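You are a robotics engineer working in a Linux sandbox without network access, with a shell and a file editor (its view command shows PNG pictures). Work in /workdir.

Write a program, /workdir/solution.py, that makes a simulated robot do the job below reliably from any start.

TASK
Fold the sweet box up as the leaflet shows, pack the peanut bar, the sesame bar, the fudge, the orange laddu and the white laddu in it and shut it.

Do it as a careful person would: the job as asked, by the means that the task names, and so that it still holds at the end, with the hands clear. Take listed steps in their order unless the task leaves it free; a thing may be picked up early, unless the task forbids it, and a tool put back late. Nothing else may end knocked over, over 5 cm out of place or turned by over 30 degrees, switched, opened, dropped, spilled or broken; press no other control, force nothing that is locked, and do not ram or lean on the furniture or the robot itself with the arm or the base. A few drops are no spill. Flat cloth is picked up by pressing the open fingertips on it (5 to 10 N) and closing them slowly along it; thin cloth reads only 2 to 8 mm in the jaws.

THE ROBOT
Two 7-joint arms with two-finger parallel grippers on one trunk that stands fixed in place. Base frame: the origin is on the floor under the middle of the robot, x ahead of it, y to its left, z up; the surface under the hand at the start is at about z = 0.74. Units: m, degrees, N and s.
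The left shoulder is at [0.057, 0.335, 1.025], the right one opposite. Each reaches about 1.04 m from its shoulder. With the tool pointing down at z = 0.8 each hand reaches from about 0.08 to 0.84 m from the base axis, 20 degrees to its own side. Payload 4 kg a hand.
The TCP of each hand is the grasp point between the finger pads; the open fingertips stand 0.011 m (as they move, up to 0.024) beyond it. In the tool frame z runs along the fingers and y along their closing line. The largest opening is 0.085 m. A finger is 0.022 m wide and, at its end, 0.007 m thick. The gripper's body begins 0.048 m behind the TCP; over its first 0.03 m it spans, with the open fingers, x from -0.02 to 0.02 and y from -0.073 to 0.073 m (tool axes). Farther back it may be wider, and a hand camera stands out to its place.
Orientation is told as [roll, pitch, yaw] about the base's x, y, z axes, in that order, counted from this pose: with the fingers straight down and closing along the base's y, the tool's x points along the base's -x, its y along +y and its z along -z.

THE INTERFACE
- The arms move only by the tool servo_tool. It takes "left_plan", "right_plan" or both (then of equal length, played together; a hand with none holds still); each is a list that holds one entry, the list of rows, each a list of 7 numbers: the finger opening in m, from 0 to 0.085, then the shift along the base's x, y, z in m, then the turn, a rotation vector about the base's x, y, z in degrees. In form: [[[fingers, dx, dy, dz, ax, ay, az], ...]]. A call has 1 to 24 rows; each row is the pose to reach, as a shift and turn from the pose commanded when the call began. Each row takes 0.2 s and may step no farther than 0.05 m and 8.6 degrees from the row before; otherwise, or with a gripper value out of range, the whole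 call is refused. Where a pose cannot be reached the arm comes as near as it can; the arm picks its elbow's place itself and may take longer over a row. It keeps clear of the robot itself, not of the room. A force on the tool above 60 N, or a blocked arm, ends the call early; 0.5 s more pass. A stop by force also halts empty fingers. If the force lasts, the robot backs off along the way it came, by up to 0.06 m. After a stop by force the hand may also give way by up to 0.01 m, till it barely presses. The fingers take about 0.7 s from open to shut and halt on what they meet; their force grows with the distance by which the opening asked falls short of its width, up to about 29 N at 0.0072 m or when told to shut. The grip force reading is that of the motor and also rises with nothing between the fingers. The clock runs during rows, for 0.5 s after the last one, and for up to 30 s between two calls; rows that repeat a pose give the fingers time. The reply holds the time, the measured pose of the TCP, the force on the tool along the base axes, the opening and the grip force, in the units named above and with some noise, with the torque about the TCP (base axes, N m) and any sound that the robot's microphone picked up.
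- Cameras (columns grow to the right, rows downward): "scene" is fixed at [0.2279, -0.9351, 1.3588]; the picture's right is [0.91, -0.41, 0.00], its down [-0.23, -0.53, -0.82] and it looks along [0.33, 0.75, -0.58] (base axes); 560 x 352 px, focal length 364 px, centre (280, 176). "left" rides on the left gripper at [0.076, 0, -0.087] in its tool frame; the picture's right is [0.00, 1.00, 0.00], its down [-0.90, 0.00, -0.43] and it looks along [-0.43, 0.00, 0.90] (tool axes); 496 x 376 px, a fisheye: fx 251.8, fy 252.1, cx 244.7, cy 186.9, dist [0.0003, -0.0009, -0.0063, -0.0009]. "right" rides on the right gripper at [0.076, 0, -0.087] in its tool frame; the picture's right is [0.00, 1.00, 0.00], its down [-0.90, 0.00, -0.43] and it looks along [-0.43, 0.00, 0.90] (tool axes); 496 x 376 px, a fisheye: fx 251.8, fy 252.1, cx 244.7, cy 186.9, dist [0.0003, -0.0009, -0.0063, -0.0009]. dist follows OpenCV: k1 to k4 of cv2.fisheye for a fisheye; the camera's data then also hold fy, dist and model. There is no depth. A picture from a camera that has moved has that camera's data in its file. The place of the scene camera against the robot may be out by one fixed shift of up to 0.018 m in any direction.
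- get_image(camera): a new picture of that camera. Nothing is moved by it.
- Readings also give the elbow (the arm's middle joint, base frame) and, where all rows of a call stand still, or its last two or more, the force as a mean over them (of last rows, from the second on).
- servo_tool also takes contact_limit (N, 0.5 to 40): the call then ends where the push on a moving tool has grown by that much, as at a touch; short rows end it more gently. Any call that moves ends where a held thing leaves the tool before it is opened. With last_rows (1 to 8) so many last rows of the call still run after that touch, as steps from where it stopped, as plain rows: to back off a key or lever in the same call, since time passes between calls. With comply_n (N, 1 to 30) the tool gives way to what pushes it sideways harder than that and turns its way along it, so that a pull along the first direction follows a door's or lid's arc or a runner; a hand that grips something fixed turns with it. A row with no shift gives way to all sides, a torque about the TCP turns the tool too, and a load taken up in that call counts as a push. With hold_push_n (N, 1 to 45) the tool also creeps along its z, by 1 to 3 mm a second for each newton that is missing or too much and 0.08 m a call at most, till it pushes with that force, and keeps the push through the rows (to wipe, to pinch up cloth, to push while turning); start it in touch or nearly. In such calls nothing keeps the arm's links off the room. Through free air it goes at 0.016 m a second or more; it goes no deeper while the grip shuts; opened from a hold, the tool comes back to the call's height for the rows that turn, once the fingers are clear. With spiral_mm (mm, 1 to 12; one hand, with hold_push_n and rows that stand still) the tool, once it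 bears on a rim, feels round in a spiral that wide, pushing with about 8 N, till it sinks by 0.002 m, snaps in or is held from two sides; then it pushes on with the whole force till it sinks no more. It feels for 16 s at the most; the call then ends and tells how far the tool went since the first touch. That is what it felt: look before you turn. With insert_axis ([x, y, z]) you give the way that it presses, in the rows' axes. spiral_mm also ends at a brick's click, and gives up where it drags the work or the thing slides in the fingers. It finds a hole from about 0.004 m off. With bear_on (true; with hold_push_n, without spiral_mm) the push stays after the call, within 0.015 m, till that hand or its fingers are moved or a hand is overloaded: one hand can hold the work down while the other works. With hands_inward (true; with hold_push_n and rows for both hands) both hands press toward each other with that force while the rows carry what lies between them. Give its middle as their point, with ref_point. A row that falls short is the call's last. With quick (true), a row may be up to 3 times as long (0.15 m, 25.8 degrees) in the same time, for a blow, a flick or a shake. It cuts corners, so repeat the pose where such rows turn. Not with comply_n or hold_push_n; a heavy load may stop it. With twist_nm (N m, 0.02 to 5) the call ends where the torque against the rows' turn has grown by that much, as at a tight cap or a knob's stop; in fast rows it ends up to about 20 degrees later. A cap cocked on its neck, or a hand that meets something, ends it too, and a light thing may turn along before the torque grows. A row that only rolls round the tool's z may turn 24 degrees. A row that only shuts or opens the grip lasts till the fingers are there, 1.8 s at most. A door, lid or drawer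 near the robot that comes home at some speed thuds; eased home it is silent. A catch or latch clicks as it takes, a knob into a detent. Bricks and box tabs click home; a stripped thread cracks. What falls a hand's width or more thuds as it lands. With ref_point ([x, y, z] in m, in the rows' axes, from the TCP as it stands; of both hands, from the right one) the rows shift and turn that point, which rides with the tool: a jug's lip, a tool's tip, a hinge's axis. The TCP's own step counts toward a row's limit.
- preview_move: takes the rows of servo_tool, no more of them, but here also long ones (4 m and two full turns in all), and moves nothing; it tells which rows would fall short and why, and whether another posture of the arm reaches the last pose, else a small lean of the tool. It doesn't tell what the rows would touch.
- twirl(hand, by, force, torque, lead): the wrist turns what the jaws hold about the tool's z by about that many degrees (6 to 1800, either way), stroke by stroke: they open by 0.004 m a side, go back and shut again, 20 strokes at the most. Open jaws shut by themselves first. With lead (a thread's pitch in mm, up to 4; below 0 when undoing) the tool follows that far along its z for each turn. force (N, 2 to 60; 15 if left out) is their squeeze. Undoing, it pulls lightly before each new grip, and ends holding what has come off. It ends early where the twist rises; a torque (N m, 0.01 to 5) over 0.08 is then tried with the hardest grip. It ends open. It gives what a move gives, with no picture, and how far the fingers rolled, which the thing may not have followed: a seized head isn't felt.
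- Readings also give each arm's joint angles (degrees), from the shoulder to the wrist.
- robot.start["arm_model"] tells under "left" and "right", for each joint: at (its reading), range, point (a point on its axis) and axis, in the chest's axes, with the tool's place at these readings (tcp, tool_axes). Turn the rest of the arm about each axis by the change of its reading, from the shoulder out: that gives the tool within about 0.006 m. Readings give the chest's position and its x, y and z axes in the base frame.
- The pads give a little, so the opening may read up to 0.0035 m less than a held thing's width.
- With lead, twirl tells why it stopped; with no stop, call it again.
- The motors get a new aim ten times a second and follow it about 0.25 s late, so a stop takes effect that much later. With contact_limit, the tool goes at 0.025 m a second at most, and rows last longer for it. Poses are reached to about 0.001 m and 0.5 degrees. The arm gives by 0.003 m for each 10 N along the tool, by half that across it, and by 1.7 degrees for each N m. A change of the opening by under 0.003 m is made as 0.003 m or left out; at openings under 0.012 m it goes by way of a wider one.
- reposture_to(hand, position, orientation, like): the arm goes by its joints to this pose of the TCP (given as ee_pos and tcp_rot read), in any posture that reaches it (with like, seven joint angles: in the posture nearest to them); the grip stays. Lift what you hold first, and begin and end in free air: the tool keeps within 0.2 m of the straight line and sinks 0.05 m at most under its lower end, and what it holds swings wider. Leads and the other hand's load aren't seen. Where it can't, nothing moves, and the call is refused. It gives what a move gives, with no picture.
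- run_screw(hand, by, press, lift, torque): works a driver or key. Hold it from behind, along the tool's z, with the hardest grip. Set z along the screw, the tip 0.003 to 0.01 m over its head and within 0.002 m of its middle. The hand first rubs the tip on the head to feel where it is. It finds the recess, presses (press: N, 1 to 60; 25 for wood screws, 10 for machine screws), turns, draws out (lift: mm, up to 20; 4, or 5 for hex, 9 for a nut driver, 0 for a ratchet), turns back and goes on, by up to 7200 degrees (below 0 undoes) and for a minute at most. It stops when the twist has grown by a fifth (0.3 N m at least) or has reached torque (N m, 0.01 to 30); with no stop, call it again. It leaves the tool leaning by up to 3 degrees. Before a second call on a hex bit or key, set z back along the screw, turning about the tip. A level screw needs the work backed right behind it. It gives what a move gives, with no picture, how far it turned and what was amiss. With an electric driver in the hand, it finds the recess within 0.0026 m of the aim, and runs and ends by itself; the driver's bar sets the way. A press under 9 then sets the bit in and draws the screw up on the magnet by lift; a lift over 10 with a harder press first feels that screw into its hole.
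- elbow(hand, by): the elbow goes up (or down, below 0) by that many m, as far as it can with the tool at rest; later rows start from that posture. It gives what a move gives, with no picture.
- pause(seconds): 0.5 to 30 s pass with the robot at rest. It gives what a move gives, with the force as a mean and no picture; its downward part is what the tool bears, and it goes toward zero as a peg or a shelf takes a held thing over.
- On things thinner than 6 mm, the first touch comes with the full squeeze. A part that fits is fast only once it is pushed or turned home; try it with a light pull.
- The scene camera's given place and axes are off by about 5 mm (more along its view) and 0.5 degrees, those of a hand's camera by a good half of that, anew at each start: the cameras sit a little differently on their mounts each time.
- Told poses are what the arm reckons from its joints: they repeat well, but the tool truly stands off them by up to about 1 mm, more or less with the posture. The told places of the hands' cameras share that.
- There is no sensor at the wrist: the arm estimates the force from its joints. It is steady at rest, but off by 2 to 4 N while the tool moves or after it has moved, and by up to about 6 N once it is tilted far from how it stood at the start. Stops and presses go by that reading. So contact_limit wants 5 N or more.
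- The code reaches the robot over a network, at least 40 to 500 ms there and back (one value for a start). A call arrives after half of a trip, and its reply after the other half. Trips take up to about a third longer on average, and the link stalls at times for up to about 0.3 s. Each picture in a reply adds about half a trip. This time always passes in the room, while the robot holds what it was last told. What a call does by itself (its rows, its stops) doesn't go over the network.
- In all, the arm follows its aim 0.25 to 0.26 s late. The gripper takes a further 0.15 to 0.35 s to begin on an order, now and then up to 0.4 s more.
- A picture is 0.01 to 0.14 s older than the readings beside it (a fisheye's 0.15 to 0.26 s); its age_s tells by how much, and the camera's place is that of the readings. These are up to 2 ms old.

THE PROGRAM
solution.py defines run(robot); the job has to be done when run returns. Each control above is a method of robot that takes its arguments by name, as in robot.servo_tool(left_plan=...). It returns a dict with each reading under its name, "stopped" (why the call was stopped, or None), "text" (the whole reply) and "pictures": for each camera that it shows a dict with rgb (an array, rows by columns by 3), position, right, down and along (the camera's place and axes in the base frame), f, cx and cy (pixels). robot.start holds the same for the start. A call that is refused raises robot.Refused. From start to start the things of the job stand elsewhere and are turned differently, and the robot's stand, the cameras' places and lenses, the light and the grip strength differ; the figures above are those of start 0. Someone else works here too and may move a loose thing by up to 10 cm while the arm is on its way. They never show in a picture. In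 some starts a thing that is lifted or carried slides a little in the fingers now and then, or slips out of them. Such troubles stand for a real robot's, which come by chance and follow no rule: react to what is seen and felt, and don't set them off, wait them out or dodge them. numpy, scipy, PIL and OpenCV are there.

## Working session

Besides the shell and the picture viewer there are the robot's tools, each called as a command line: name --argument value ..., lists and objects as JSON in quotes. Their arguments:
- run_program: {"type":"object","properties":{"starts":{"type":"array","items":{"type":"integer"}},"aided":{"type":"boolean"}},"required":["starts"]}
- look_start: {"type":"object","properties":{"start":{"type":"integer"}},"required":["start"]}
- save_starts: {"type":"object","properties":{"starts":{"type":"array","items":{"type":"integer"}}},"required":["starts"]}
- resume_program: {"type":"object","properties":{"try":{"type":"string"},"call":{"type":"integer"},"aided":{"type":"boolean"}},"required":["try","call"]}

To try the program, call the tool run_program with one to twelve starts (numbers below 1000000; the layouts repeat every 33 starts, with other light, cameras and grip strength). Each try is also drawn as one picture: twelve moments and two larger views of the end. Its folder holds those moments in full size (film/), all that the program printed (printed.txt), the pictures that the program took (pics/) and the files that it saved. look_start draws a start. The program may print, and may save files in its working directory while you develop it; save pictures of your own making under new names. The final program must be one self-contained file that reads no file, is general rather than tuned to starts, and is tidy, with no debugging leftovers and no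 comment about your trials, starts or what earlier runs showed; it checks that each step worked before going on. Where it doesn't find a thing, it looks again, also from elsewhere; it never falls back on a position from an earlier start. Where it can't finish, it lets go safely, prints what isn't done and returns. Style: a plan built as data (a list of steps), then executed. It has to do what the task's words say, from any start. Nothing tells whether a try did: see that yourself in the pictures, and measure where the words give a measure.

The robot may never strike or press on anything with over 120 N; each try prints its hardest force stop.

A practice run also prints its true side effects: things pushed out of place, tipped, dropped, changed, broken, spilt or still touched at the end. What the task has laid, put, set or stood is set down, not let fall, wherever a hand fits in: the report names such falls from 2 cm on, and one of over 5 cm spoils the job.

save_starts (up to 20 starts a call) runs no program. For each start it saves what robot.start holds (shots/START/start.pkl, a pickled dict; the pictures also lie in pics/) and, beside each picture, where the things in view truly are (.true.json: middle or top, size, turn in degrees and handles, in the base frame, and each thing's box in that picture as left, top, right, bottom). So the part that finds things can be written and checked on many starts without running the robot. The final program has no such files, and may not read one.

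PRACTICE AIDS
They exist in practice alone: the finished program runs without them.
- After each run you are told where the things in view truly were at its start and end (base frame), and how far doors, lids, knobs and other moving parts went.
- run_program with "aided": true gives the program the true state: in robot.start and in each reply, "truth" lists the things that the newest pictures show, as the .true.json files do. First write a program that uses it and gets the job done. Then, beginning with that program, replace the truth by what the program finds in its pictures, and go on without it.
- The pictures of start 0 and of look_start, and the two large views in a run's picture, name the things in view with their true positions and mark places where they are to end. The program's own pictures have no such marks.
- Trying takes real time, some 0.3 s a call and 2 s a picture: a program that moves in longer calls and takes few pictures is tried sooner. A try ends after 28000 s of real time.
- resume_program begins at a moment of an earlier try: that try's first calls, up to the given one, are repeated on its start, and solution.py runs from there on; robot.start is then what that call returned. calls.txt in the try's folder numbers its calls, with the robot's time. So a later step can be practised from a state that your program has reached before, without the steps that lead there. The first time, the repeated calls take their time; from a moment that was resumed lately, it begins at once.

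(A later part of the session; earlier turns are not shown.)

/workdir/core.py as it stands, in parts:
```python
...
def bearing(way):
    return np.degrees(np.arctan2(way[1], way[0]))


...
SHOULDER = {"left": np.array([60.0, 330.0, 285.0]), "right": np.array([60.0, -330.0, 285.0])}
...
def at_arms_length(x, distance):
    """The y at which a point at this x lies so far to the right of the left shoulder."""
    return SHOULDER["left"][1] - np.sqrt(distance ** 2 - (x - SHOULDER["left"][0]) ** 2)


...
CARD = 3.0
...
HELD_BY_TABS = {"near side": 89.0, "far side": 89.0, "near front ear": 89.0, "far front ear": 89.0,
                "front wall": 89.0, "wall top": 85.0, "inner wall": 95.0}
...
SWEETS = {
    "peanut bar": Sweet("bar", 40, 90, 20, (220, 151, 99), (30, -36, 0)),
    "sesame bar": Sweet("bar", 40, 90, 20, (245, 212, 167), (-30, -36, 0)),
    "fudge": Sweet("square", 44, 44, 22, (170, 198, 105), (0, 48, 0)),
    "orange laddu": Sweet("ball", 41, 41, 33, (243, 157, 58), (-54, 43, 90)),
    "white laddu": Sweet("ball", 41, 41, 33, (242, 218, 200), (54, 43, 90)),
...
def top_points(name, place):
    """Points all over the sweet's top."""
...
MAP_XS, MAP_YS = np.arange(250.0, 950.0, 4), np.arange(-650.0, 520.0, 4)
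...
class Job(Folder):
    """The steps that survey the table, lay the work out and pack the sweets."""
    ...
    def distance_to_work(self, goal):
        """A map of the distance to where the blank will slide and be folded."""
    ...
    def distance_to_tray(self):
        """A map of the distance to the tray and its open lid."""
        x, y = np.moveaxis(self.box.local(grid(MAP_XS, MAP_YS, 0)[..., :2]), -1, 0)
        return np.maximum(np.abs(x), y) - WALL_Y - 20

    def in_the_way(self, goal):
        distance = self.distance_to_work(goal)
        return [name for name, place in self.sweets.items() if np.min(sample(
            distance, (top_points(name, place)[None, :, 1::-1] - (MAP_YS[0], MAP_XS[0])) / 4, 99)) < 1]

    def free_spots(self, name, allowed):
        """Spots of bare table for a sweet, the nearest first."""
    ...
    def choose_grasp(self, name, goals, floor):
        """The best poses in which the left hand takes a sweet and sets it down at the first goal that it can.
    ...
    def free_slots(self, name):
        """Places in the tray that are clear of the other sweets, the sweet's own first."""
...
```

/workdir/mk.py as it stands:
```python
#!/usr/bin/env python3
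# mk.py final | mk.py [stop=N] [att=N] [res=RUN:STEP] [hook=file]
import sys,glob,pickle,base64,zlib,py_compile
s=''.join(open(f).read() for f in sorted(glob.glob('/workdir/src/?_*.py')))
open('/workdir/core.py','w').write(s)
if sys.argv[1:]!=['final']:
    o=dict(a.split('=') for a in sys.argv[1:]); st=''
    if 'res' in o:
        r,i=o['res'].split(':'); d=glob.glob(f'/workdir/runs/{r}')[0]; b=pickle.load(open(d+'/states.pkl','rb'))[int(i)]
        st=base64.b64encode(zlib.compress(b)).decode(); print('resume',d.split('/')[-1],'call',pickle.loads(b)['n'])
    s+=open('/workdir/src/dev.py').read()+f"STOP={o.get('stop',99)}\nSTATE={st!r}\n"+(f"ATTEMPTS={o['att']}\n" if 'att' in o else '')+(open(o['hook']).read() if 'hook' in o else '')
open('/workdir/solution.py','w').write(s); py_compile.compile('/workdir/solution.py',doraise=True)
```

```bash
cd /workdir && cat src/e_job.py
```

```text
# ----------------------------------------------------------------- the job

TRAVEL_Z, OVER_LID_Z = 90, 170
LID_RESTS = [{"back wall": 47.0, "lid": 15.0}, {"back wall": 87.0, "lid": 87.0}]
MAP_XS, MAP_YS = np.arange(250.0, 950.0, 4), np.arange(-650.0, 520.0, 4)


class Bench:
    """The hands and eyes at the table: moving, looking and holding the box down."""

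    def __init__(self, robot):
        self.robot = robot
        self.arms = Arms(robot)
        self.box = Box()
        self.gain = {}
        self.errors = {hand: np.zeros(8) for hand in HANDS}
        self.holding = None
        self.table_edge = None
        self.work_place = None
        self.locked = False

    def move(self, step=42, **paths):
        """Moves the hands through poses of the table frame."""
        stopped = self.arms.move(paths, step)
        require(not stopped, f"a move was stopped: {stopped}")

    def go(self, step=42, **paths):
        """Moves the hands through poses of the box frame."""
        self.move(step, **{hand: [self.box.to_table(q) for q in path] for hand, path in paths.items()})

    def feel_along(self, hand, path, limit):
        """Moves a hand slowly through poses of the box frame. Returns whether it met no such force."""
        return not self.arms.move({hand: [self.box.to_table(q) for q in path]}, 10, contact_limit=limit)

    def travel(self, height=TRAVEL_Z, **goals):
        """Takes the hands up, across and down to poses of the table frame, round each other if need be."""
        if self.holding and self.holding.hand in goals:
            self.holding = None
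        aim = self.arms.aim
        enough = min(25, gap_between(**aim), gap_between(**{**aim, **goals})) - 3
        routes = []
        for aside in (0, 60, 120, 200):
            paths = {}
            for hand, goal in goals.items():
                up, down = (at_height(q, max(q[2], height)) for q in (aim[hand], goal))
                detour = [shifted(q, y=aside * np.sign(SHOULDER[hand][1])) for q in (up, down) if aside]
                paths[hand] = [up, *detour, down, goal, goal]
            routes.append((min(gap_between(**{**aim, **row}) for row in self.arms.rows(paths, 20)), paths))
            if routes[-1][0] >= enough:
                break
        self.move(**max(routes, key=lambda route: route[0])[1])
        for hand in goals:
            self.arms.settle(hand)

    def over(self, height=TRAVEL_Z, **goals):
        """Takes the hands up, across and down to poses of the box frame."""
        self.travel(height, **{hand: self.box.to_table(q) for hand, q in goals.items()})

    def eased(self, hand, q, bend):
        """A pose of the box frame, with only so much of its lean as leaves the wrist bent so far."""
        poses = [pose(*q[:4], q[4:6] * share, q[6]) for share in sweep(1, 0, 0.04)]
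        return next((q for q in poses if wrist_bend(hand, self.box.to_table(q)) > bend), poses[-1])

    def tip(self, hand):
        return self.box.from_table(self.arms.measured(hand))

    def picture(self, hand):
        return self.robot.get_image(camera=hand)["pictures"][hand]

    def view(self, hand):
        return View(hand, self.picture(hand), self.gain[hand], self.errors[hand])

    def look(self, *hands, unknown=None):
        """Measures the box anew; `unknown` gives the ranges of the creases that may have changed."""
        box = self.box.seen_in([self.view(hand) for hand in hands], unknown or {})
        unmoved = np.all(np.abs(box.place - self.box.place) < (6, 6, 3))
        require(box.match > (0.28 if unmoved else 0.42), "the box isn't where it was")
        self.box = box

    def is_shutting(self):
        return bool(self.box.angle["back wall"] > 35)

    def look_around(self):
        """Looks for the box where it was and all over the table. Returns whether it is found."""
        views = [self.view(hand) for hand in HANDS]
        unknown = {name: (0, 96) for name, angle in self.box.angle.items()
                   if angle and "ear" not in name.split() and not (self.locked and name in HELD_BY_TABS)}
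        guesses = [Box(self.box.place, {**self.box.angle, **lid}) for lid in [{}] + LID_RESTS * self.is_shutting()]
        starts = guesses + [guess.sought_in(views, 60) for guess in guesses]
        box = max((start.seen_in(views, unknown) for start in starts), key=lambda box: box.match)
        if box.match > 0.5:
            self.box = box
        return self.box is box

    def find_box(self):
        """Looks for the box from above, and from other places if it isn't seen."""
        x, y = min(self.box.place[0], 600), self.box.place[1]
        more = 130 * self.is_shutting()
        for height, aside in ((290, 0), (290, 70), (370, -70)):
            self.travel(TRAVEL_Z + 1.5 * more,
                        left=looking_at("left", x - 40, max(y + 130, -100) + aside, height + more),
                        right=looking_at("right", x - 40, min(y - 170, -200) + aside, height + more))
            if self.look_around():
                return
        raise Trouble("the box isn't to be seen")

    def hold(self, hold, height=TRAVEL_Z, **others):
        """Presses the box down with one hand; the other one goes to its pose meanwhile."""
        hand = hold.hand
        if self.holding is hold:
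            self.over(height, **others)
        else:
            touch = self.eased(hand, hold.pose, 16)
            self.over(height, **{hand: shifted(touch, z=9)}, **others)
            self.go(8, **{hand: [shifted(touch, z=-hold.force / 1.5)]})
        for _ in range(2):
            excess = self.arms.force(hand) - (0, 0, hold.force)
            if np.linalg.norm(excess) < 3.5:
                break
            aim, tip = self.arms.aim[hand], self.arms.measured(hand)
            give = aim[:3] + np.clip(excess / 1.6, -12, 12) - tip[:3]
            give *= min(1, MOST_GIVE / np.linalg.norm(give))
            self.move(5, **{hand: [np.r_[tip[:3] + give, aim[3:]]]})
        require(self.arms.force(hand)[2] > 12 and self.tip(hand)[2] < hold.pose[2] + 5, "the box isn't held down")
        self.holding = hold

    def let_go(self):
        """Opens the fingers, widely where card springs up between them, and draws both hands up and away."""
        self.holding = None
        paths = {}
        for hand in HANDS:
            q = self.arms.measured(hand)
            q[6] = min(q[6] + (16 if self.locked or q[6] < 2 else 60), OPEN)
            away = shifted(q, *(-80 * tool_axes(q)[:, 2]))
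            paths[hand] = [q] * 4 + [away if q[2] < 260 and shoulder_bend(hand, away) > 8 else q]
        self.arms.move(paths, 15)


class Folder(Bench):
    """The steps that fold and shut the box."""

    def prise(self, name):
        """Starts the fold of a flat panel: one hand tips the box up and backs it, the other takes the rim."""
        edge, out = EDGES[name], PANELS[name].out
        hand, helper, stroke = edge.hand, edge.hold.hand, edge.prop.stroke
        prop = edge.prop._replace(pose=self.eased(helper, edge.prop.pose, 22 + 2 * edge.prop.tilt))

        def pads(spots):
            return [pad_at(name, (edge.length - inward, z), lean, stroke.opening) for inward, z, lean in spots]

        def pinch(share, push=0, opening=0):
            q = on_wall(prop, self.box.angle[prop.wall] - share * prop.tilt, opening)
            return shifted(q, *(push * out), share * prop.lift)

        loose = pinch(0, opening=40)
        self.over(**{hand: pads(stroke.wait)[0], helper: shifted(loose, z=60)})
        self.look(*HANDS)
        self.go(25, **{helper: [loose] * 2 + [pinch(0)] * 3})
        require(1 < self.tip(helper)[6] < 12, f"the {prop.wall} isn't between the fingers")
        if prop.lift < 0:
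            self.box.place = np.array([self.table_edge + 52, self.box.place[1], 0])
        self.go(18, **{helper: [pinch(0), pinch(1)], hand: pads(stroke.wait)})
        self.go(20, **{hand: pads(stroke.enter)})
        self.box.angle[name] = 20.0
        self.go(16, **{hand: pads(stroke.bend), helper: [pinch(1, 9), pinch(1, 9), pinch(0, 9)]})
        self.go(16, **{hand: pads(stroke.leave), helper: [pinch(0)]})
        self.box.place = np.array([self.work_place[0], self.box.place[1], 0])
        release = [pinch(0)] * 2 + [loose] * 4 + [shifted(loose, z=60)] * 2
        self.go(18, **{hand: pads(stroke.leave[-1:]), helper: release})
        self.look(*HANDS, unknown={name: (0, 60)})

    def fold_up(self, name, fold):
        """Turns a panel up to this angle with the other hand holding the box, and lets it spring back."""
        edge, out = EDGES[name], PANELS[name].out
        if edge.prop and edge.length * sin(self.box.angle[name]) < 8:
            self.prise(name)
        hand, above = edge.hand, pad_at(name, (edge.length + 12, 70), 4)
        self.hold(edge.hold, **{hand: above})
        self.look(*HANDS)
        if edge.length * sin(self.box.angle[name]) < 6:
            rim = self.box.to_table(pad_at(name, (edge.length, 0), 0, 0))
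            require(rim[0] < self.table_edge - 17, f"the finger doesn't get under the {name}")
        path = [pad_behind(name, a) for a in sweep(min(self.box.angle[name] - 3, 70), 90, 15)]
        self.go(25, **{hand: [shifted(path[0], *(26 * out), z) for z in (50, 0)]})
        self.go(edge.length / 2, **{hand: [path[0]] + path})
        if fold > 90:
            self.box.angle[name] = 85.0
            self.look(*HANDS, unknown={name: (-21, 96)})
            require(self.box.angle[name] > 45, f"the {name} slipped off the finger")
            self.go(edge.length / 5, **{hand: [pad_behind(name, a) for a in sweep(90, fold, 11)]})
        goal, onward, extra = pad_behind(name, fold), np.r_[-out * sin(fold), cos(fold)], 0
        for _ in range(3 if fold > 150 else 0):
            short = (goal - self.tip(hand))[:3] @ onward
            if short < 2 or extra >= MOST_GIVE:
                break
            extra = min(extra + 2 * short, MOST_GIVE)
            self.go(6, **{hand: [shifted(goal, *(extra * onward))]})
        back = [pad_behind(name, a) for a in sweep(fold, rest_angle(fold) - 15, 20)]
        self.go(16, **{hand: back + [shifted(back[-1], *(12 * out), 10)]})
        self.go(**{hand: [shifted(back[-1], *(12 * out), 55)] * 2})
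        self.box.angle[name] = rest_angle(fold)

    def raise_panel(self, name, fold, least):
        """Folds a panel so far over that it stays up at `least` degrees."""
        for extra in (0, 6):
            self.fold_up(name, fold + extra)
            self.look(*HANDS, unknown={name: (0, 105), **{ear: (-66, 30) for ear in family(name)[1:]}})
            if self.box.angle[name] >= least:
                return
        raise Trouble(f"the {name} doesn't stay up")

    def turn_ear(self, name, hold, yaw, lean, fold, least):
        """Sweeps an ear inward, so far that it stays at `least` degrees."""
        hand = "left" if hold.hand == "right" else "right"
        path = [behind_ear(name, a, yaw, lean) for a in sweep(-60, fold, 15)]
        self.hold(hold, **{hand: at_height(path[0], TRAVEL_Z)})
        self.look(*HANDS)
        self.go(25, **{hand: [at_height(path[0], 70), path[0]]})
        self.go(14, **{hand: path[1:]})
        back = [behind_ear(name, a, yaw, lean) for a in sweep(fold, rest_angle(fold) - 20, 25)]
        self.go(25, **{hand: back[1:] + [at_height(back[-1], TRAVEL_Z)] * 2})
        self.box.angle[name] = rest_angle(fold)
        self.look(*HANDS, unknown={name: (-66, 105)})
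        require(self.box.angle[name] >= least, f"the {name} doesn't stay in")

    def raise_front(self):
        self.prise("front wall")
        require(self.box.angle["front wall"] > 25, "the front wall stays flat")

    def roll_over(self):
        """Stands the front wall up and rolls the inner wall over the ears, which get time to slip out of its way."""
        half_rolled = self.box.angle["wall top"] + self.box.angle["inner wall"] > 45
        if half_rolled:
            path = [shifted(backing_front(54, 71, 42), y=short) for short in (50, 35, -5)]
        else:
            path = [rolling(a, 0) for a in sweep(max(self.box.angle["front wall"] - 14, 18), 90, 10)]
        self.hold(RIGHT_ON_FLOOR, left=shifted(path[0], y=25, z=50))
        self.look(*HANDS)
        self.go(20, left=[shifted(path[0], y=12)] + path)
        if not half_rolled:
            self.go(7, left=[rolling(90, a) for a in sweep(0, 90, 15)] + [rolling(90, 90)] * 3)
        self.box.angle.update({"front wall": 48.0, "wall top": 35.0, "inner wall": 55.0})
        self.go(4, left=[backing_front(56, 42, 22)] + [backing_front(56, 23, 15)] * 5
                + [backing_front(64, 15, 5)] * 3 + [backing_front(75, 16, 0)] * 2)

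    def roll_in(self):
        """Rolls the inner wall over, squeezes it to its slots and presses it down until both tabs have clicked."""
        if self.box.angle["front wall"] < 75:
            self.arms.clicks = 0
            self.roll_over()
        else:
            self.hold(RIGHT_ON_FLOOR, left=astride_front(88, 70, 44))
            self.look(*HANDS)
            self.go(12, left=[astride_front(88, 12, 44)])
        self.go(3, left=[astride_front(*squeeze) for squeeze in ((85, 11, 26), (88, 12, 18), (91, 13, 10))])
        for z in (14, 17, 20):
            self.go(3, left=[astride_front(93.5, z, 0)] * 6)
            if self.tip("left")[6] < 10.2:
                break
        require(7.5 < self.tip("left")[6] < 11, "the inner wall didn't reach its slots")
        on_top = pose(-62, 90.5, 56, 0, (-12, -7))
        self.over(75, right=shifted(on_top, z=14))
        for deeper, opening in ((7, 0), (13, 7), (19, 7), (7, 0), (21, 8), (21, 13), (21, 0)):
            if self.arms.clicks < 2:
                self.go(5, left=[astride_front(93.5, 8, opening)], right=[shifted(on_top, z=-deeper)] * 5)
        self.over(right=pose(-30, -60, 110, -45, (7, -10)))
        self.go(25, left=[astride_front(93.5, 14, 32)] * 4 + [astride_front(93.5, TRAVEL_Z, 32)])
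        self.check_tabs()

    def check_tabs(self):
        """The tabs hold if they were heard and the front wall stays up by itself."""
        self.box.angle.update(HELD_BY_TABS)
        self.look(*HANDS, unknown={"front wall": (30, 93)})
        require(self.arms.clicks and self.box.angle["front wall"] > 72, "the tabs don't hold")
        self.box.angle.update(HELD_BY_TABS)
        self.locked = True

    def seat_tabs(self):
        """Presses the front wall's top level, which drives the tabs all the way in."""
        touch = pose(0, 90, 55, -90, (0, -14))
        self.over(left=eye_over(-40, 260, 200, 160, 15), right=shifted(touch, z=30))
        self.look(*HANDS)
        self.go(5, right=[shifted(touch, z=-20)] * 5)
        self.go(15, right=[shifted(touch, z=50)])
        self.check_tabs()

    def raise_back(self):
        """Swings the back wall upright by the wing that hangs over the table's edge, and lets it spring back."""
        self.hold(LEFT_IN_TRAY, OVER_LID_Z, right=shifted(under_wing(-120, 0), y=-70, z=58))
        self.look(*HANDS, unknown={"back wall": (0, 45)})
        x = min(-120, self.table_edge - self.box.place[0] - 22)
        self.go(20, right=[shifted(under_wing(x, 0), y=-12)] * 2 + [under_wing(x, a) for a in sweep(0, 103, 5)])
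        self.go(25, right=[under_wing(x, a) for a in sweep(103, 15, 6)] + [shifted(under_wing(x, 15), y=-70, z=50)] * 2)
        self.box.angle["back wall"] = 29.0
        self.look(*HANDS, unknown={"back wall": (0, 45)})
        require(self.lid_slope() > 15, "the back wall stays flat")

    def rest_lid(self):
        """Lays the lid on the table, which backs it while its wings and flap are creased."""
        touch = pose(0, -200, -3, -180, (0, -10))
        self.hold(LEFT_IN_TRAY, OVER_LID_Z, right=at_height(touch, TRAVEL_Z))
        self.go(15, right=[touch] * 6 + [at_height(touch, TRAVEL_Z)] * 2)
        self.box.angle.update({"back wall": 0.0, "lid": 0.0})
        self.look(*HANDS, unknown={"back wall": (0, 45)})
        require(self.lid_slope() < 6, "the lid doesn't rest on the table")

    def lift_lid(self):
        """Takes the flap and swings the back wall upright again, so that the lid stays off the table."""
        self.hold(LEFT_IN_TRAY, right=on_flap(0, 55, -60, 45))
        self.look(*HANDS, unknown={"back wall": (0, 45), "flap": (15, 90)})
        back, flap = max(self.box.angle["back wall"], 0), self.box.angle["flap"] + 6
        self.go(25, right=[on_flap(back, flap, depth, 40) for depth in (-30, 17)] + [on_flap(back, flap, 18, 0)] * 3)
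        require(1.5 < self.tip("right")[6] < 6, "the flap isn't between the fingers")
        self.go(25, right=[on_flap(a, np.interp(a, (0, 90), (flap, 42)), 18, 0) for a in sweep(back, 96, 6)])
        self.go(25, right=[on_flap(a, 45, 18, 0) for a in sweep(90, 42, 6)])
        self.go(right=[on_flap(42, 45, 18, 45)] * 4 + [on_flap(42, 45, -30, 45)] * 2)
        self.box.angle["back wall"] = 24.0
        self.look(*HANDS, unknown={"back wall": (0, 60), "lid": (-12, 30), "flap": (15, 90)})
        require(self.lid_slope() > 15, "the back wall has sunk back to the table")

    def lid_slope(self):
        """How steeply the open lid's end stands over the back wall's foot."""
        y, z = along_lid(self.box.angle["back wall"], self.box.angle["lid"], LID_LENGTH)
        return np.degrees(np.arctan2(z, -WALL_Y - y))

    def gape(self):
        return 180 - self.box.angle["back wall"] - self.box.angle["lid"]

    def swing_lid(self):
        """Swings the open lid over, until the right hand holds it astride with the back wall."""
        slope = self.lid_slope()
        under = behind_lid(slope, 0, 165, 60, gap=16)
        self.go(right=[shifted(under, y=-70, z=20), under])
        self.box.angle.update({"back wall": 90.0, "lid": 43.0})
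        rising = [behind_lid(a, 0, np.interp(a, (40, 90), (165, 140)), np.interp(a, (40, 90), (60, 55)),
                             gap=np.interp(a, (slope, slope + 20), (10, 0))) for a in sweep(slope, 90, 6)]
        self.go(25, right=rising + [behind_lid(90, a, 140, 55) for a in (8, 16, 24, 30)])
        self.go(12, right=[behind_lid(90, 30 + 10 * k, 140 - 55 * k, 55, min(1, 1.5 * k) * OPEN)
                           for k in sweep(0.1, 1, 0.1)] + [astride_lid(45)] * 2)
        self.look("left")
        require(self.feel_along("right", [astride_lid(gape) for gape in sweep(45, 24, 5)], 18),
                "a wing has caught on the tray")

    def tuck_flap(self):
        """Bends the flap in with the left fingers as a fence while the lid comes down. Returns whether it is inside."""
        self.go(10, right=[astride_lid(24)])
        self.go(left=[pose(0, 160, 70, 90, (0, 40), 40), before_flap(160, 105), before_flap(135, 105)])
        self.box.angle.update({"back wall": 90.0, "lid": 65.0})
        self.look("left", unknown={"lid": (45, 90), "flap": (15, 90)})
        self.go(8, left=[before_flap(116, 103), before_flap(103, 88), before_flap(91, 74, 5)])
        self.go(6, left=[before_flap(84, 58.5, 12)], right=[astride_lid(19)])
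        self.go(6, right=[astride_lid(gape) for gape in (15, 12, 9)])
        self.go(10, left=[before_flap(115, 59, 12), before_flap(125, 105), before_flap(125, 105)])
        self.box.angle.update({"lid": 82.0, "flap": 95.0})
        self.look("left", unknown={"lid": (60, 93), "flap": (15, 99)})
        return self.box.angle["flap"] > 67 and self.gape() < 13

    def shut_lid(self):
        """Brings the lid over against the left hand as a stop, tucks the flap in and presses it home."""
        stop = self.eased("left", pose(0, 107, 38, 90, (0, 45), 60), 13)
        self.over(200, left=shifted(stop, y=40, z=120), right=pose(0, -420, 200, -180, (0, -25)))
        self.go(left=[shifted(stop, y=25, z=40)])
        self.look(*HANDS)
        self.go(left=[shifted(stop, y=10), stop])
        if self.gape() > 45:
            self.swing_lid()
        else:
            self.go(25, right=[shifted(astride_lid(45), y=-50, z=45), astride_lid(45)])
        require(any(self.tuck_flap() for _ in range(3)), "the flap isn't inside")
        self.go(left=[before_flap(73, 100, 6)], right=[astride_lid(7)])
        require(self.feel_along("left", [before_flap(73, 52, 6)], 14), "the lid doesn't go down")
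        self.go(20, left=[before_flap(73, 100, 6)], right=[shifted(astride_lid(7), y=-30, z=45)])
        self.over(left=eye_over(0, 130, 250, 180), right=eye_over(30, -190, 250, -180, 12))
        self.box.angle.update({"lid": 90.0, "flap": 90.0})
        self.look(*HANDS, unknown={"lid": (45, 93)})
        require(self.gape() < 4, "the lid has come up again")
```

```bash
cd /workdir && cat > t_far.py <<'E'
import json,glob,pickle,time
import core
from core import *
def things(s):
    T={}
    for f in glob.glob(f'shots/{s}/pics/*.true.json'):
        for t in json.load(open(f))['things']: T[t['name']]=t
    return T
class R: start=pickle.load(open('shots/0/start.pkl','rb')); Refused=KeyError
for s in range(33):
    T=things(s); out=[]
    for edge in (385,490):
        j=Job(R); j.table_edge=edge
        j.sweets={n:np.r_[np.array(T[n]['centre'][:2])*1000,T[n]['yaw']] for n in SWEETS}
        j.bare=np.uint8(np.ones((len(MAP_XS),len(MAP_YS)))*(MAP_XS>edge)[:,None])
        j.work_place=np.array([min(edge+108,585),-200,0.]); j.box.place=j.work_place.copy()
        for n in j.in_the_way(j.work_place):
            spot=j.free_spots(n,j.distance_to_work(j.work_place))[0]; radial=bearing(spot-SHOULDER['left'][:2])
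            g=j.choose_grasp(n,[np.r_[spot,radial+t] for t in (90,45,135,0)],0)
            if g: j.sweets[n]=g.goal
            else: out.append((edge,n,'room:NUDGE')); j.sweets[n]=np.r_[spot,radial+90]
        tops=np.concatenate([top_points(n,p) for n,p in j.sweets.items()])
        ahead=tops[np.abs(tops[:,0]-j.work_place[0])<115,1]
        x=min(j.work_place[0],edge+95); j.work_place[:2]=x,np.min(ahead-140,initial=at_arms_length(x,675)); j.box.place=j.work_place.copy()
        j.box.angle.update(HELD_BY_TABS); j.box.angle.update({'near side':89,'far side':89,'back wall':30}); j.locked=True
        for n in SWEETS:
            g=j.choose_grasp(n,itertools.islice(j.free_slots(n),9),CARD)
            if not g:
                spot=j.free_spots(n,j.distance_to_tray())[0]; radial=bearing(spot-SHOULDER['left'][:2])
                g=j.choose_grasp(n,[np.r_[spot,radial+t] for t in (90,45,135,0)],0)
                out.append((edge,n,'aside' if g else 'NUDGE', None if not g else int(np.linalg.norm(g.pick[4:6]))))
                j.sweets[n]=g.goal if g else np.r_[spot,radial+90]
                g=j.choose_grasp(n,j.free_slots(n),CARD)
                if not g: out.append('FAIL'); continue
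            j.sweets[n]=g.goal
    if out: print(s,out)
E
time python3 t_far.py
```

```text
3 [(385, 'fudge', 'aside', 37), (490, 'fudge', 'aside', 37)]
6 [(385, 'peanut bar', 'aside', 10), (490, 'peanut bar', 'aside', 10)]
8 [(385, 'sesame bar', 'aside', 50), (490, 'sesame bar', 'aside', 50)]
11 [(385, 'peanut bar', 'aside', 50), (490, 'peanut bar', 'aside', 50)]
12 [(385, 'peanut bar', 'aside', 10), (490, 'peanut bar', 'aside', 10)]
14 [(385, 'peanut bar', 'aside', 10), (490, 'peanut bar', 'aside', 10)]
16 [(385, 'peanut bar', 'aside', 37), (490, 'peanut bar', 'aside', 37)]
20 [(385, 'sesame bar', 'aside', 37), (490, 'sesame bar', 'aside', 37)]
23 [(385, 'peanut bar', 'aside', 10), (490, 'peanut bar', 'aside', 10)]
25 [(385, 'peanut bar', 'aside', 10), (385, 'sesame bar', 'aside', 16), (385, 'fudge', 'aside', 49), (490, 'peanut bar', 'aside', 10), (490, 'sesame bar', 'aside', 16), (490, 'fudge', 'aside', 49)]
26 [(385, 'peanut bar', 'aside', 10), (490, 'peanut bar', 'aside', 10)]
27 [(385, 'sesame bar', 'NUDGE', None), (490, 'sesame bar', 'NUDGE', None)]
28 [(385, 'sesame bar', 'NUDGE', None), (490, 'sesame bar', 'NUDGE', None)]
real	0m51.182s
user	0m51.040s
sys	0m0.291s
```

```bash
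cd /workdir && ./mk.py && cat src/dev.py | head -110
```

```text
# ======================= development harness (not part of the final file)
import pickle,base64,zlib,sys,time,traceback
TN={'front wall':'front wall','wall top':'wall top','inner wall':'inner wall','back wall':'back wall','lid':'lid','flap':'lid flap'}
for e_,t_ in (('near','right'),('far','left')): TN.update({e_+' side':t_+' side',e_+' front ear':t_+' front ear',e_+' back ear':t_+' back ear',e_+' wing':t_+' lid wing'})
def ab(n): return {'far wing':'fwi','near wing':'nwi'}.get(n) or ''.join(w[0] for w in n.split())
def trueplace(T):
    K={'front wall':(0,96.6),'back wall':(0,-96.6),'left side':(91.5,0),'right side':(-91.5,0)}; A=[];B=[]
    for t in T:
        if t['name']=='sweet box': A.append((0,0)); B.append(t['centre'][:2])
        elif t['name'][10:] in K: A.append(K[t['name'][10:]]); B.append(t['pivot'][:2])
    if len(A)<2: return None
    a=np.array(A)@[1,1j]; b=np.array(B)@[1,1j]*1000; r=np.sum((b-b.mean())*np.conj(a-a.mean())); r/=abs(r); o=b.mean()-r*a.mean()
    return np.array([o.real,o.imag,np.degrees(np.angle(r))])
Bench.felt=lambda j,h:np.r_[turned(j.arms.force(h)[:2],-j.box.place[2]),j.arms.force(h)[2]]
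class Spy:
    def __init__(s,robot): s.r=robot; s.start=robot.start; s.Refused=robot.Refused; s.n=0; s.tp=np.zeros(3); s.A={}; np.set_printoptions(suppress=True); s.log=open('log.txt','w'); s.jl=open('joints.txt','w'); s.pics=[]; s.last=robot.start; s.job=None
    def p(s,*a): print(*a,file=s.log,flush=True)
    def servo_tool(s,**k):
        r=s.last=s.r.servo_tool(**k); s.n+=1; j=s.job; j.arms.reading=r
        f=sys._getframe(1)
        while f.f_code.co_name in ('move','go','travel','over','feel_along'): f=f.f_back
        print(s.n,f.f_code.co_name,*[f"{h[0]} {np.round(r[h+'_joint angles']).astype(int).tolist()} {np.round(j.arms.measured(h)[:6]).astype(int).tolist()}" for h in HANDS if h+'_plan' in k],file=s.jl,flush=True)
        o=f"  {s.n} {f.f_code.co_name}:{f.f_lineno-f.f_code.co_firstlineno} t{r['t']:.0f}"
        for h in HANDS:
            if h+'_plan' in k: q=j.tip(h); o+=f" {h[0].upper()}{q[0]:.0f},{q[1]:.0f},{q[2]:.0f}"+(f" w{q[6]:.1f} g{j.arms.grip_force(h):.0f}" if (j.arms.grip_force(h)>1 and q[6]>.3 and f.f_code.co_name!='carry') or f.f_code.co_name=='close_on' else '')
            F=j.felt(h)
            if np.abs(F).max()>2.5: o+=f" f{h[0]}("+' '.join(f'{x:.0f}' for x in F)+')'
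            J=np.array(r[h+'_joint angles']); lim=np.abs(J-(0,0,0,73.5,0,0,0))>np.array([175,126,175,71.5,175,117,175])-4
            if h+'_plan' in k and (lim.any() or J[5]<8 or J[1]<8): s.p(f'!J {s.n}',h,*J.round().astype(int))
        A={t['name'][10:]:t['now'] for t in r.get('truth') or [] if 'now' in t}
        for n in CREASES:
            if abs(A.get(TN[n],s.A.get(n,0))-s.A.get(n,0))>2.5: s.A[n]=A[TN[n]]; o+=f" *{ab(n)}{s.A[n]:.0f}"
        tp=trueplace(r.get('truth') or [])
        if tp is not None and np.any(np.abs(tp-s.tp)>(2.5,2.5,1.5)): o+=' *box'+','.join(f'{x:.0f}' for x in tp-j.box.place); s.tp=tp
        s.p(o)
        for l in r['text'].split('\n'):
            if not l.startswith(('t:','left_','right_','chest','stops so')) and 'joints allow' not in l: s.p(f'!! {s.n}',l[:170])
        return r
    def reposture_to(s,**k):
        r=s.last=s.r.reposture_to(**k); s.n+=1; s.p('!! reposture',r[k['hand']+'_joint angles'],r['stopped']); return r
    def get_image(s,camera):
        r=s.last=s.r.get_image(camera=camera); s.n+=1; j=s.job
        s.pics.append(dict(n=s.n,hand=camera,pic=r['pictures'][camera],truth=r.get('truth'),place=j.box.place.copy(),angle=dict(j.box.angle),step=s.step)); return r
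def run(robot):
    spy=Spy(robot); job=spy.job=Job(spy); first=0; states={}
    HOLDS=[None,LEFT_ON_FLOOR,RIGHT_ON_FLOOR,LEFT_ON_LID,LEFT_IN_TRAY]
    if STATE:
        S=pickle.loads(zlib.decompress(base64.b64decode(STATE))); spy.n=S.pop('n'); w=S.pop('what'); first=[p.what for p in PLAN].index(w)
        job.box.place=S.pop('place'); job.box.angle=S.pop('angle'); job.arms.aim=S.pop('aim'); job.arms.clicks=S.pop('clicks'); job.holding=HOLDS[S.pop('hold')]; job.__dict__.update(S)
    fit=Box.fit
    def logfit(b,views,reach,doubt,errors=None):
        r=fit(b,views,reach,doubt,errors)
        if reach[-1]<=3:
            T=spy.last.get('truth') or []; tp=trueplace(T); A={t['name'][10:]:t['now'] for t in T if 'now' in t}
            o=f" V{spy.n} {b.match:.2f} at {b.place.round(1)}"+(f" err {(b.place-tp).round(1)}" if tp is not None else '')
            for n in CREASES:
                a=b.angle[n]; t=A.get(TN[n])
                if n not in ("wall top","inner wall") and (abs(a-shown.get(n,0))>5 or (t is not None and abs(a-t)>5)): o+=f" {ab(n)}={a:.0f}"+(f"/{t:.0f}" if t is not None else ''); shown[n]=a
            spy.p(re.sub(' +',' ',o))
            if errors: spy.p(' V cal',*[e.round(1).tolist() for e in errors.values()])
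        return r
    rows0=Arms.rows
    def rows(a,paths,step):
        R=rows0(a,paths,step)
        if sys._getframe(1).f_code.co_name=='move':
            g=min(gap_between(**{**a.aim,**r}) for r in R)
            if g<0: spy.p(f'!G {spy.n+1} gap {g:.0f}')
        return R
    Arms.rows=rows
    shown={}; Box.fit=logfit
    so=sort_out
    def logsort(found):
        P=so(found); T={t['name']:t for t in spy.last.get('truth') or []}; o=f' S{spy.n}'
        for sc,n,p in found:
            if P.get(n) is p and sc!=1: o+=f" {n.split()[0]} {sc:.2f} "+(f"e{(p[:2]-np.array(T[n]['centre'][:2])*1000).round().tolist()}" if n in T else str(p.round().tolist()))
        spy.p(o.replace('.0,',',').replace('.0]',']')); return P
    globals()['sort_out']=logsort
    si=sightings
    def logsight(view,name,c,r):
        S=si(view,name,c,r)
        if r<20: spy.p(f' A{spy.n}',*[f'{sc:.2f} {(p-c)[:2].round()}' for sc,_,p in S[:1]])
        return S
    globals()['sightings']=logsight
    globals()['print']=lambda *a,**k:(__builtins__['print'] if isinstance(__builtins__,dict) else __builtins__.print)(*(a if k else ('XX',spy.n)+a+(() if sys.exc_info()[0] in (Trouble,None) else (traceback.format_exc()[-600:],))),**(k or dict(file=spy.log,flush=True)))
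    lg=job.let_go
    def let_go(): spy.get_image('scene'); return lg() if ATTEMPTS>1 else None
    job.let_go=let_go
    try:
        for i,step in list(enumerate(PLAN))[first:]:
            S={k:v for k,v in job.__dict__.items() if k not in ('robot','arms','box','holding','let_go')}
            S.update(n=spy.n,what=step.what,place=job.box.place,angle=job.box.angle,aim=job.arms.aim,clicks=job.arms.clicks,hold=[h is job.holding for h in HOLDS].index(True))
            states[i]=pickle.dumps(S); spy.step=i
            spy.p(f"== {i} {step.what} (call {spy.n}, t {job.arms.reading['t']:.0f})"+(f" edge {job.table_edge} work {job.work_place}" if i==2 else ''))
            if i==STOP: HOOK(job,spy); break
            if not carry_out(job,step): spy.p('XX FAILED'); break
        else: spy.p(f"== DONE t {job.arms.reading['t']:.0f}")
    except Exception: spy.p('XX',traceback.format_exc()[-900:])
    finally:
        pickle.dump(states,open('states.pkl','wb')); pickle.dump(dict(pics=spy.pics,gain=job.gain,errors=job.errors),open('out.pkl','wb'))
def HOOK(job,spy): pass
def TR(job,spy,tag=''):
    T=spy.last.get('truth') or []; tp=trueplace(T); A={t['name'][10:]:t['now'] for t in T if 'now' in t}
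    spy.p(' T',tag,(tp-job.box.place).round(1) if tp is not None else '',*[f"{ab(n)}={A[TN[n]]:.0f}" for n in CREASES if abs(A.get(TN[n],0))>0.9]); return {n:A[TN[n]] for n in CREASES if TN[n] in A},tp
```

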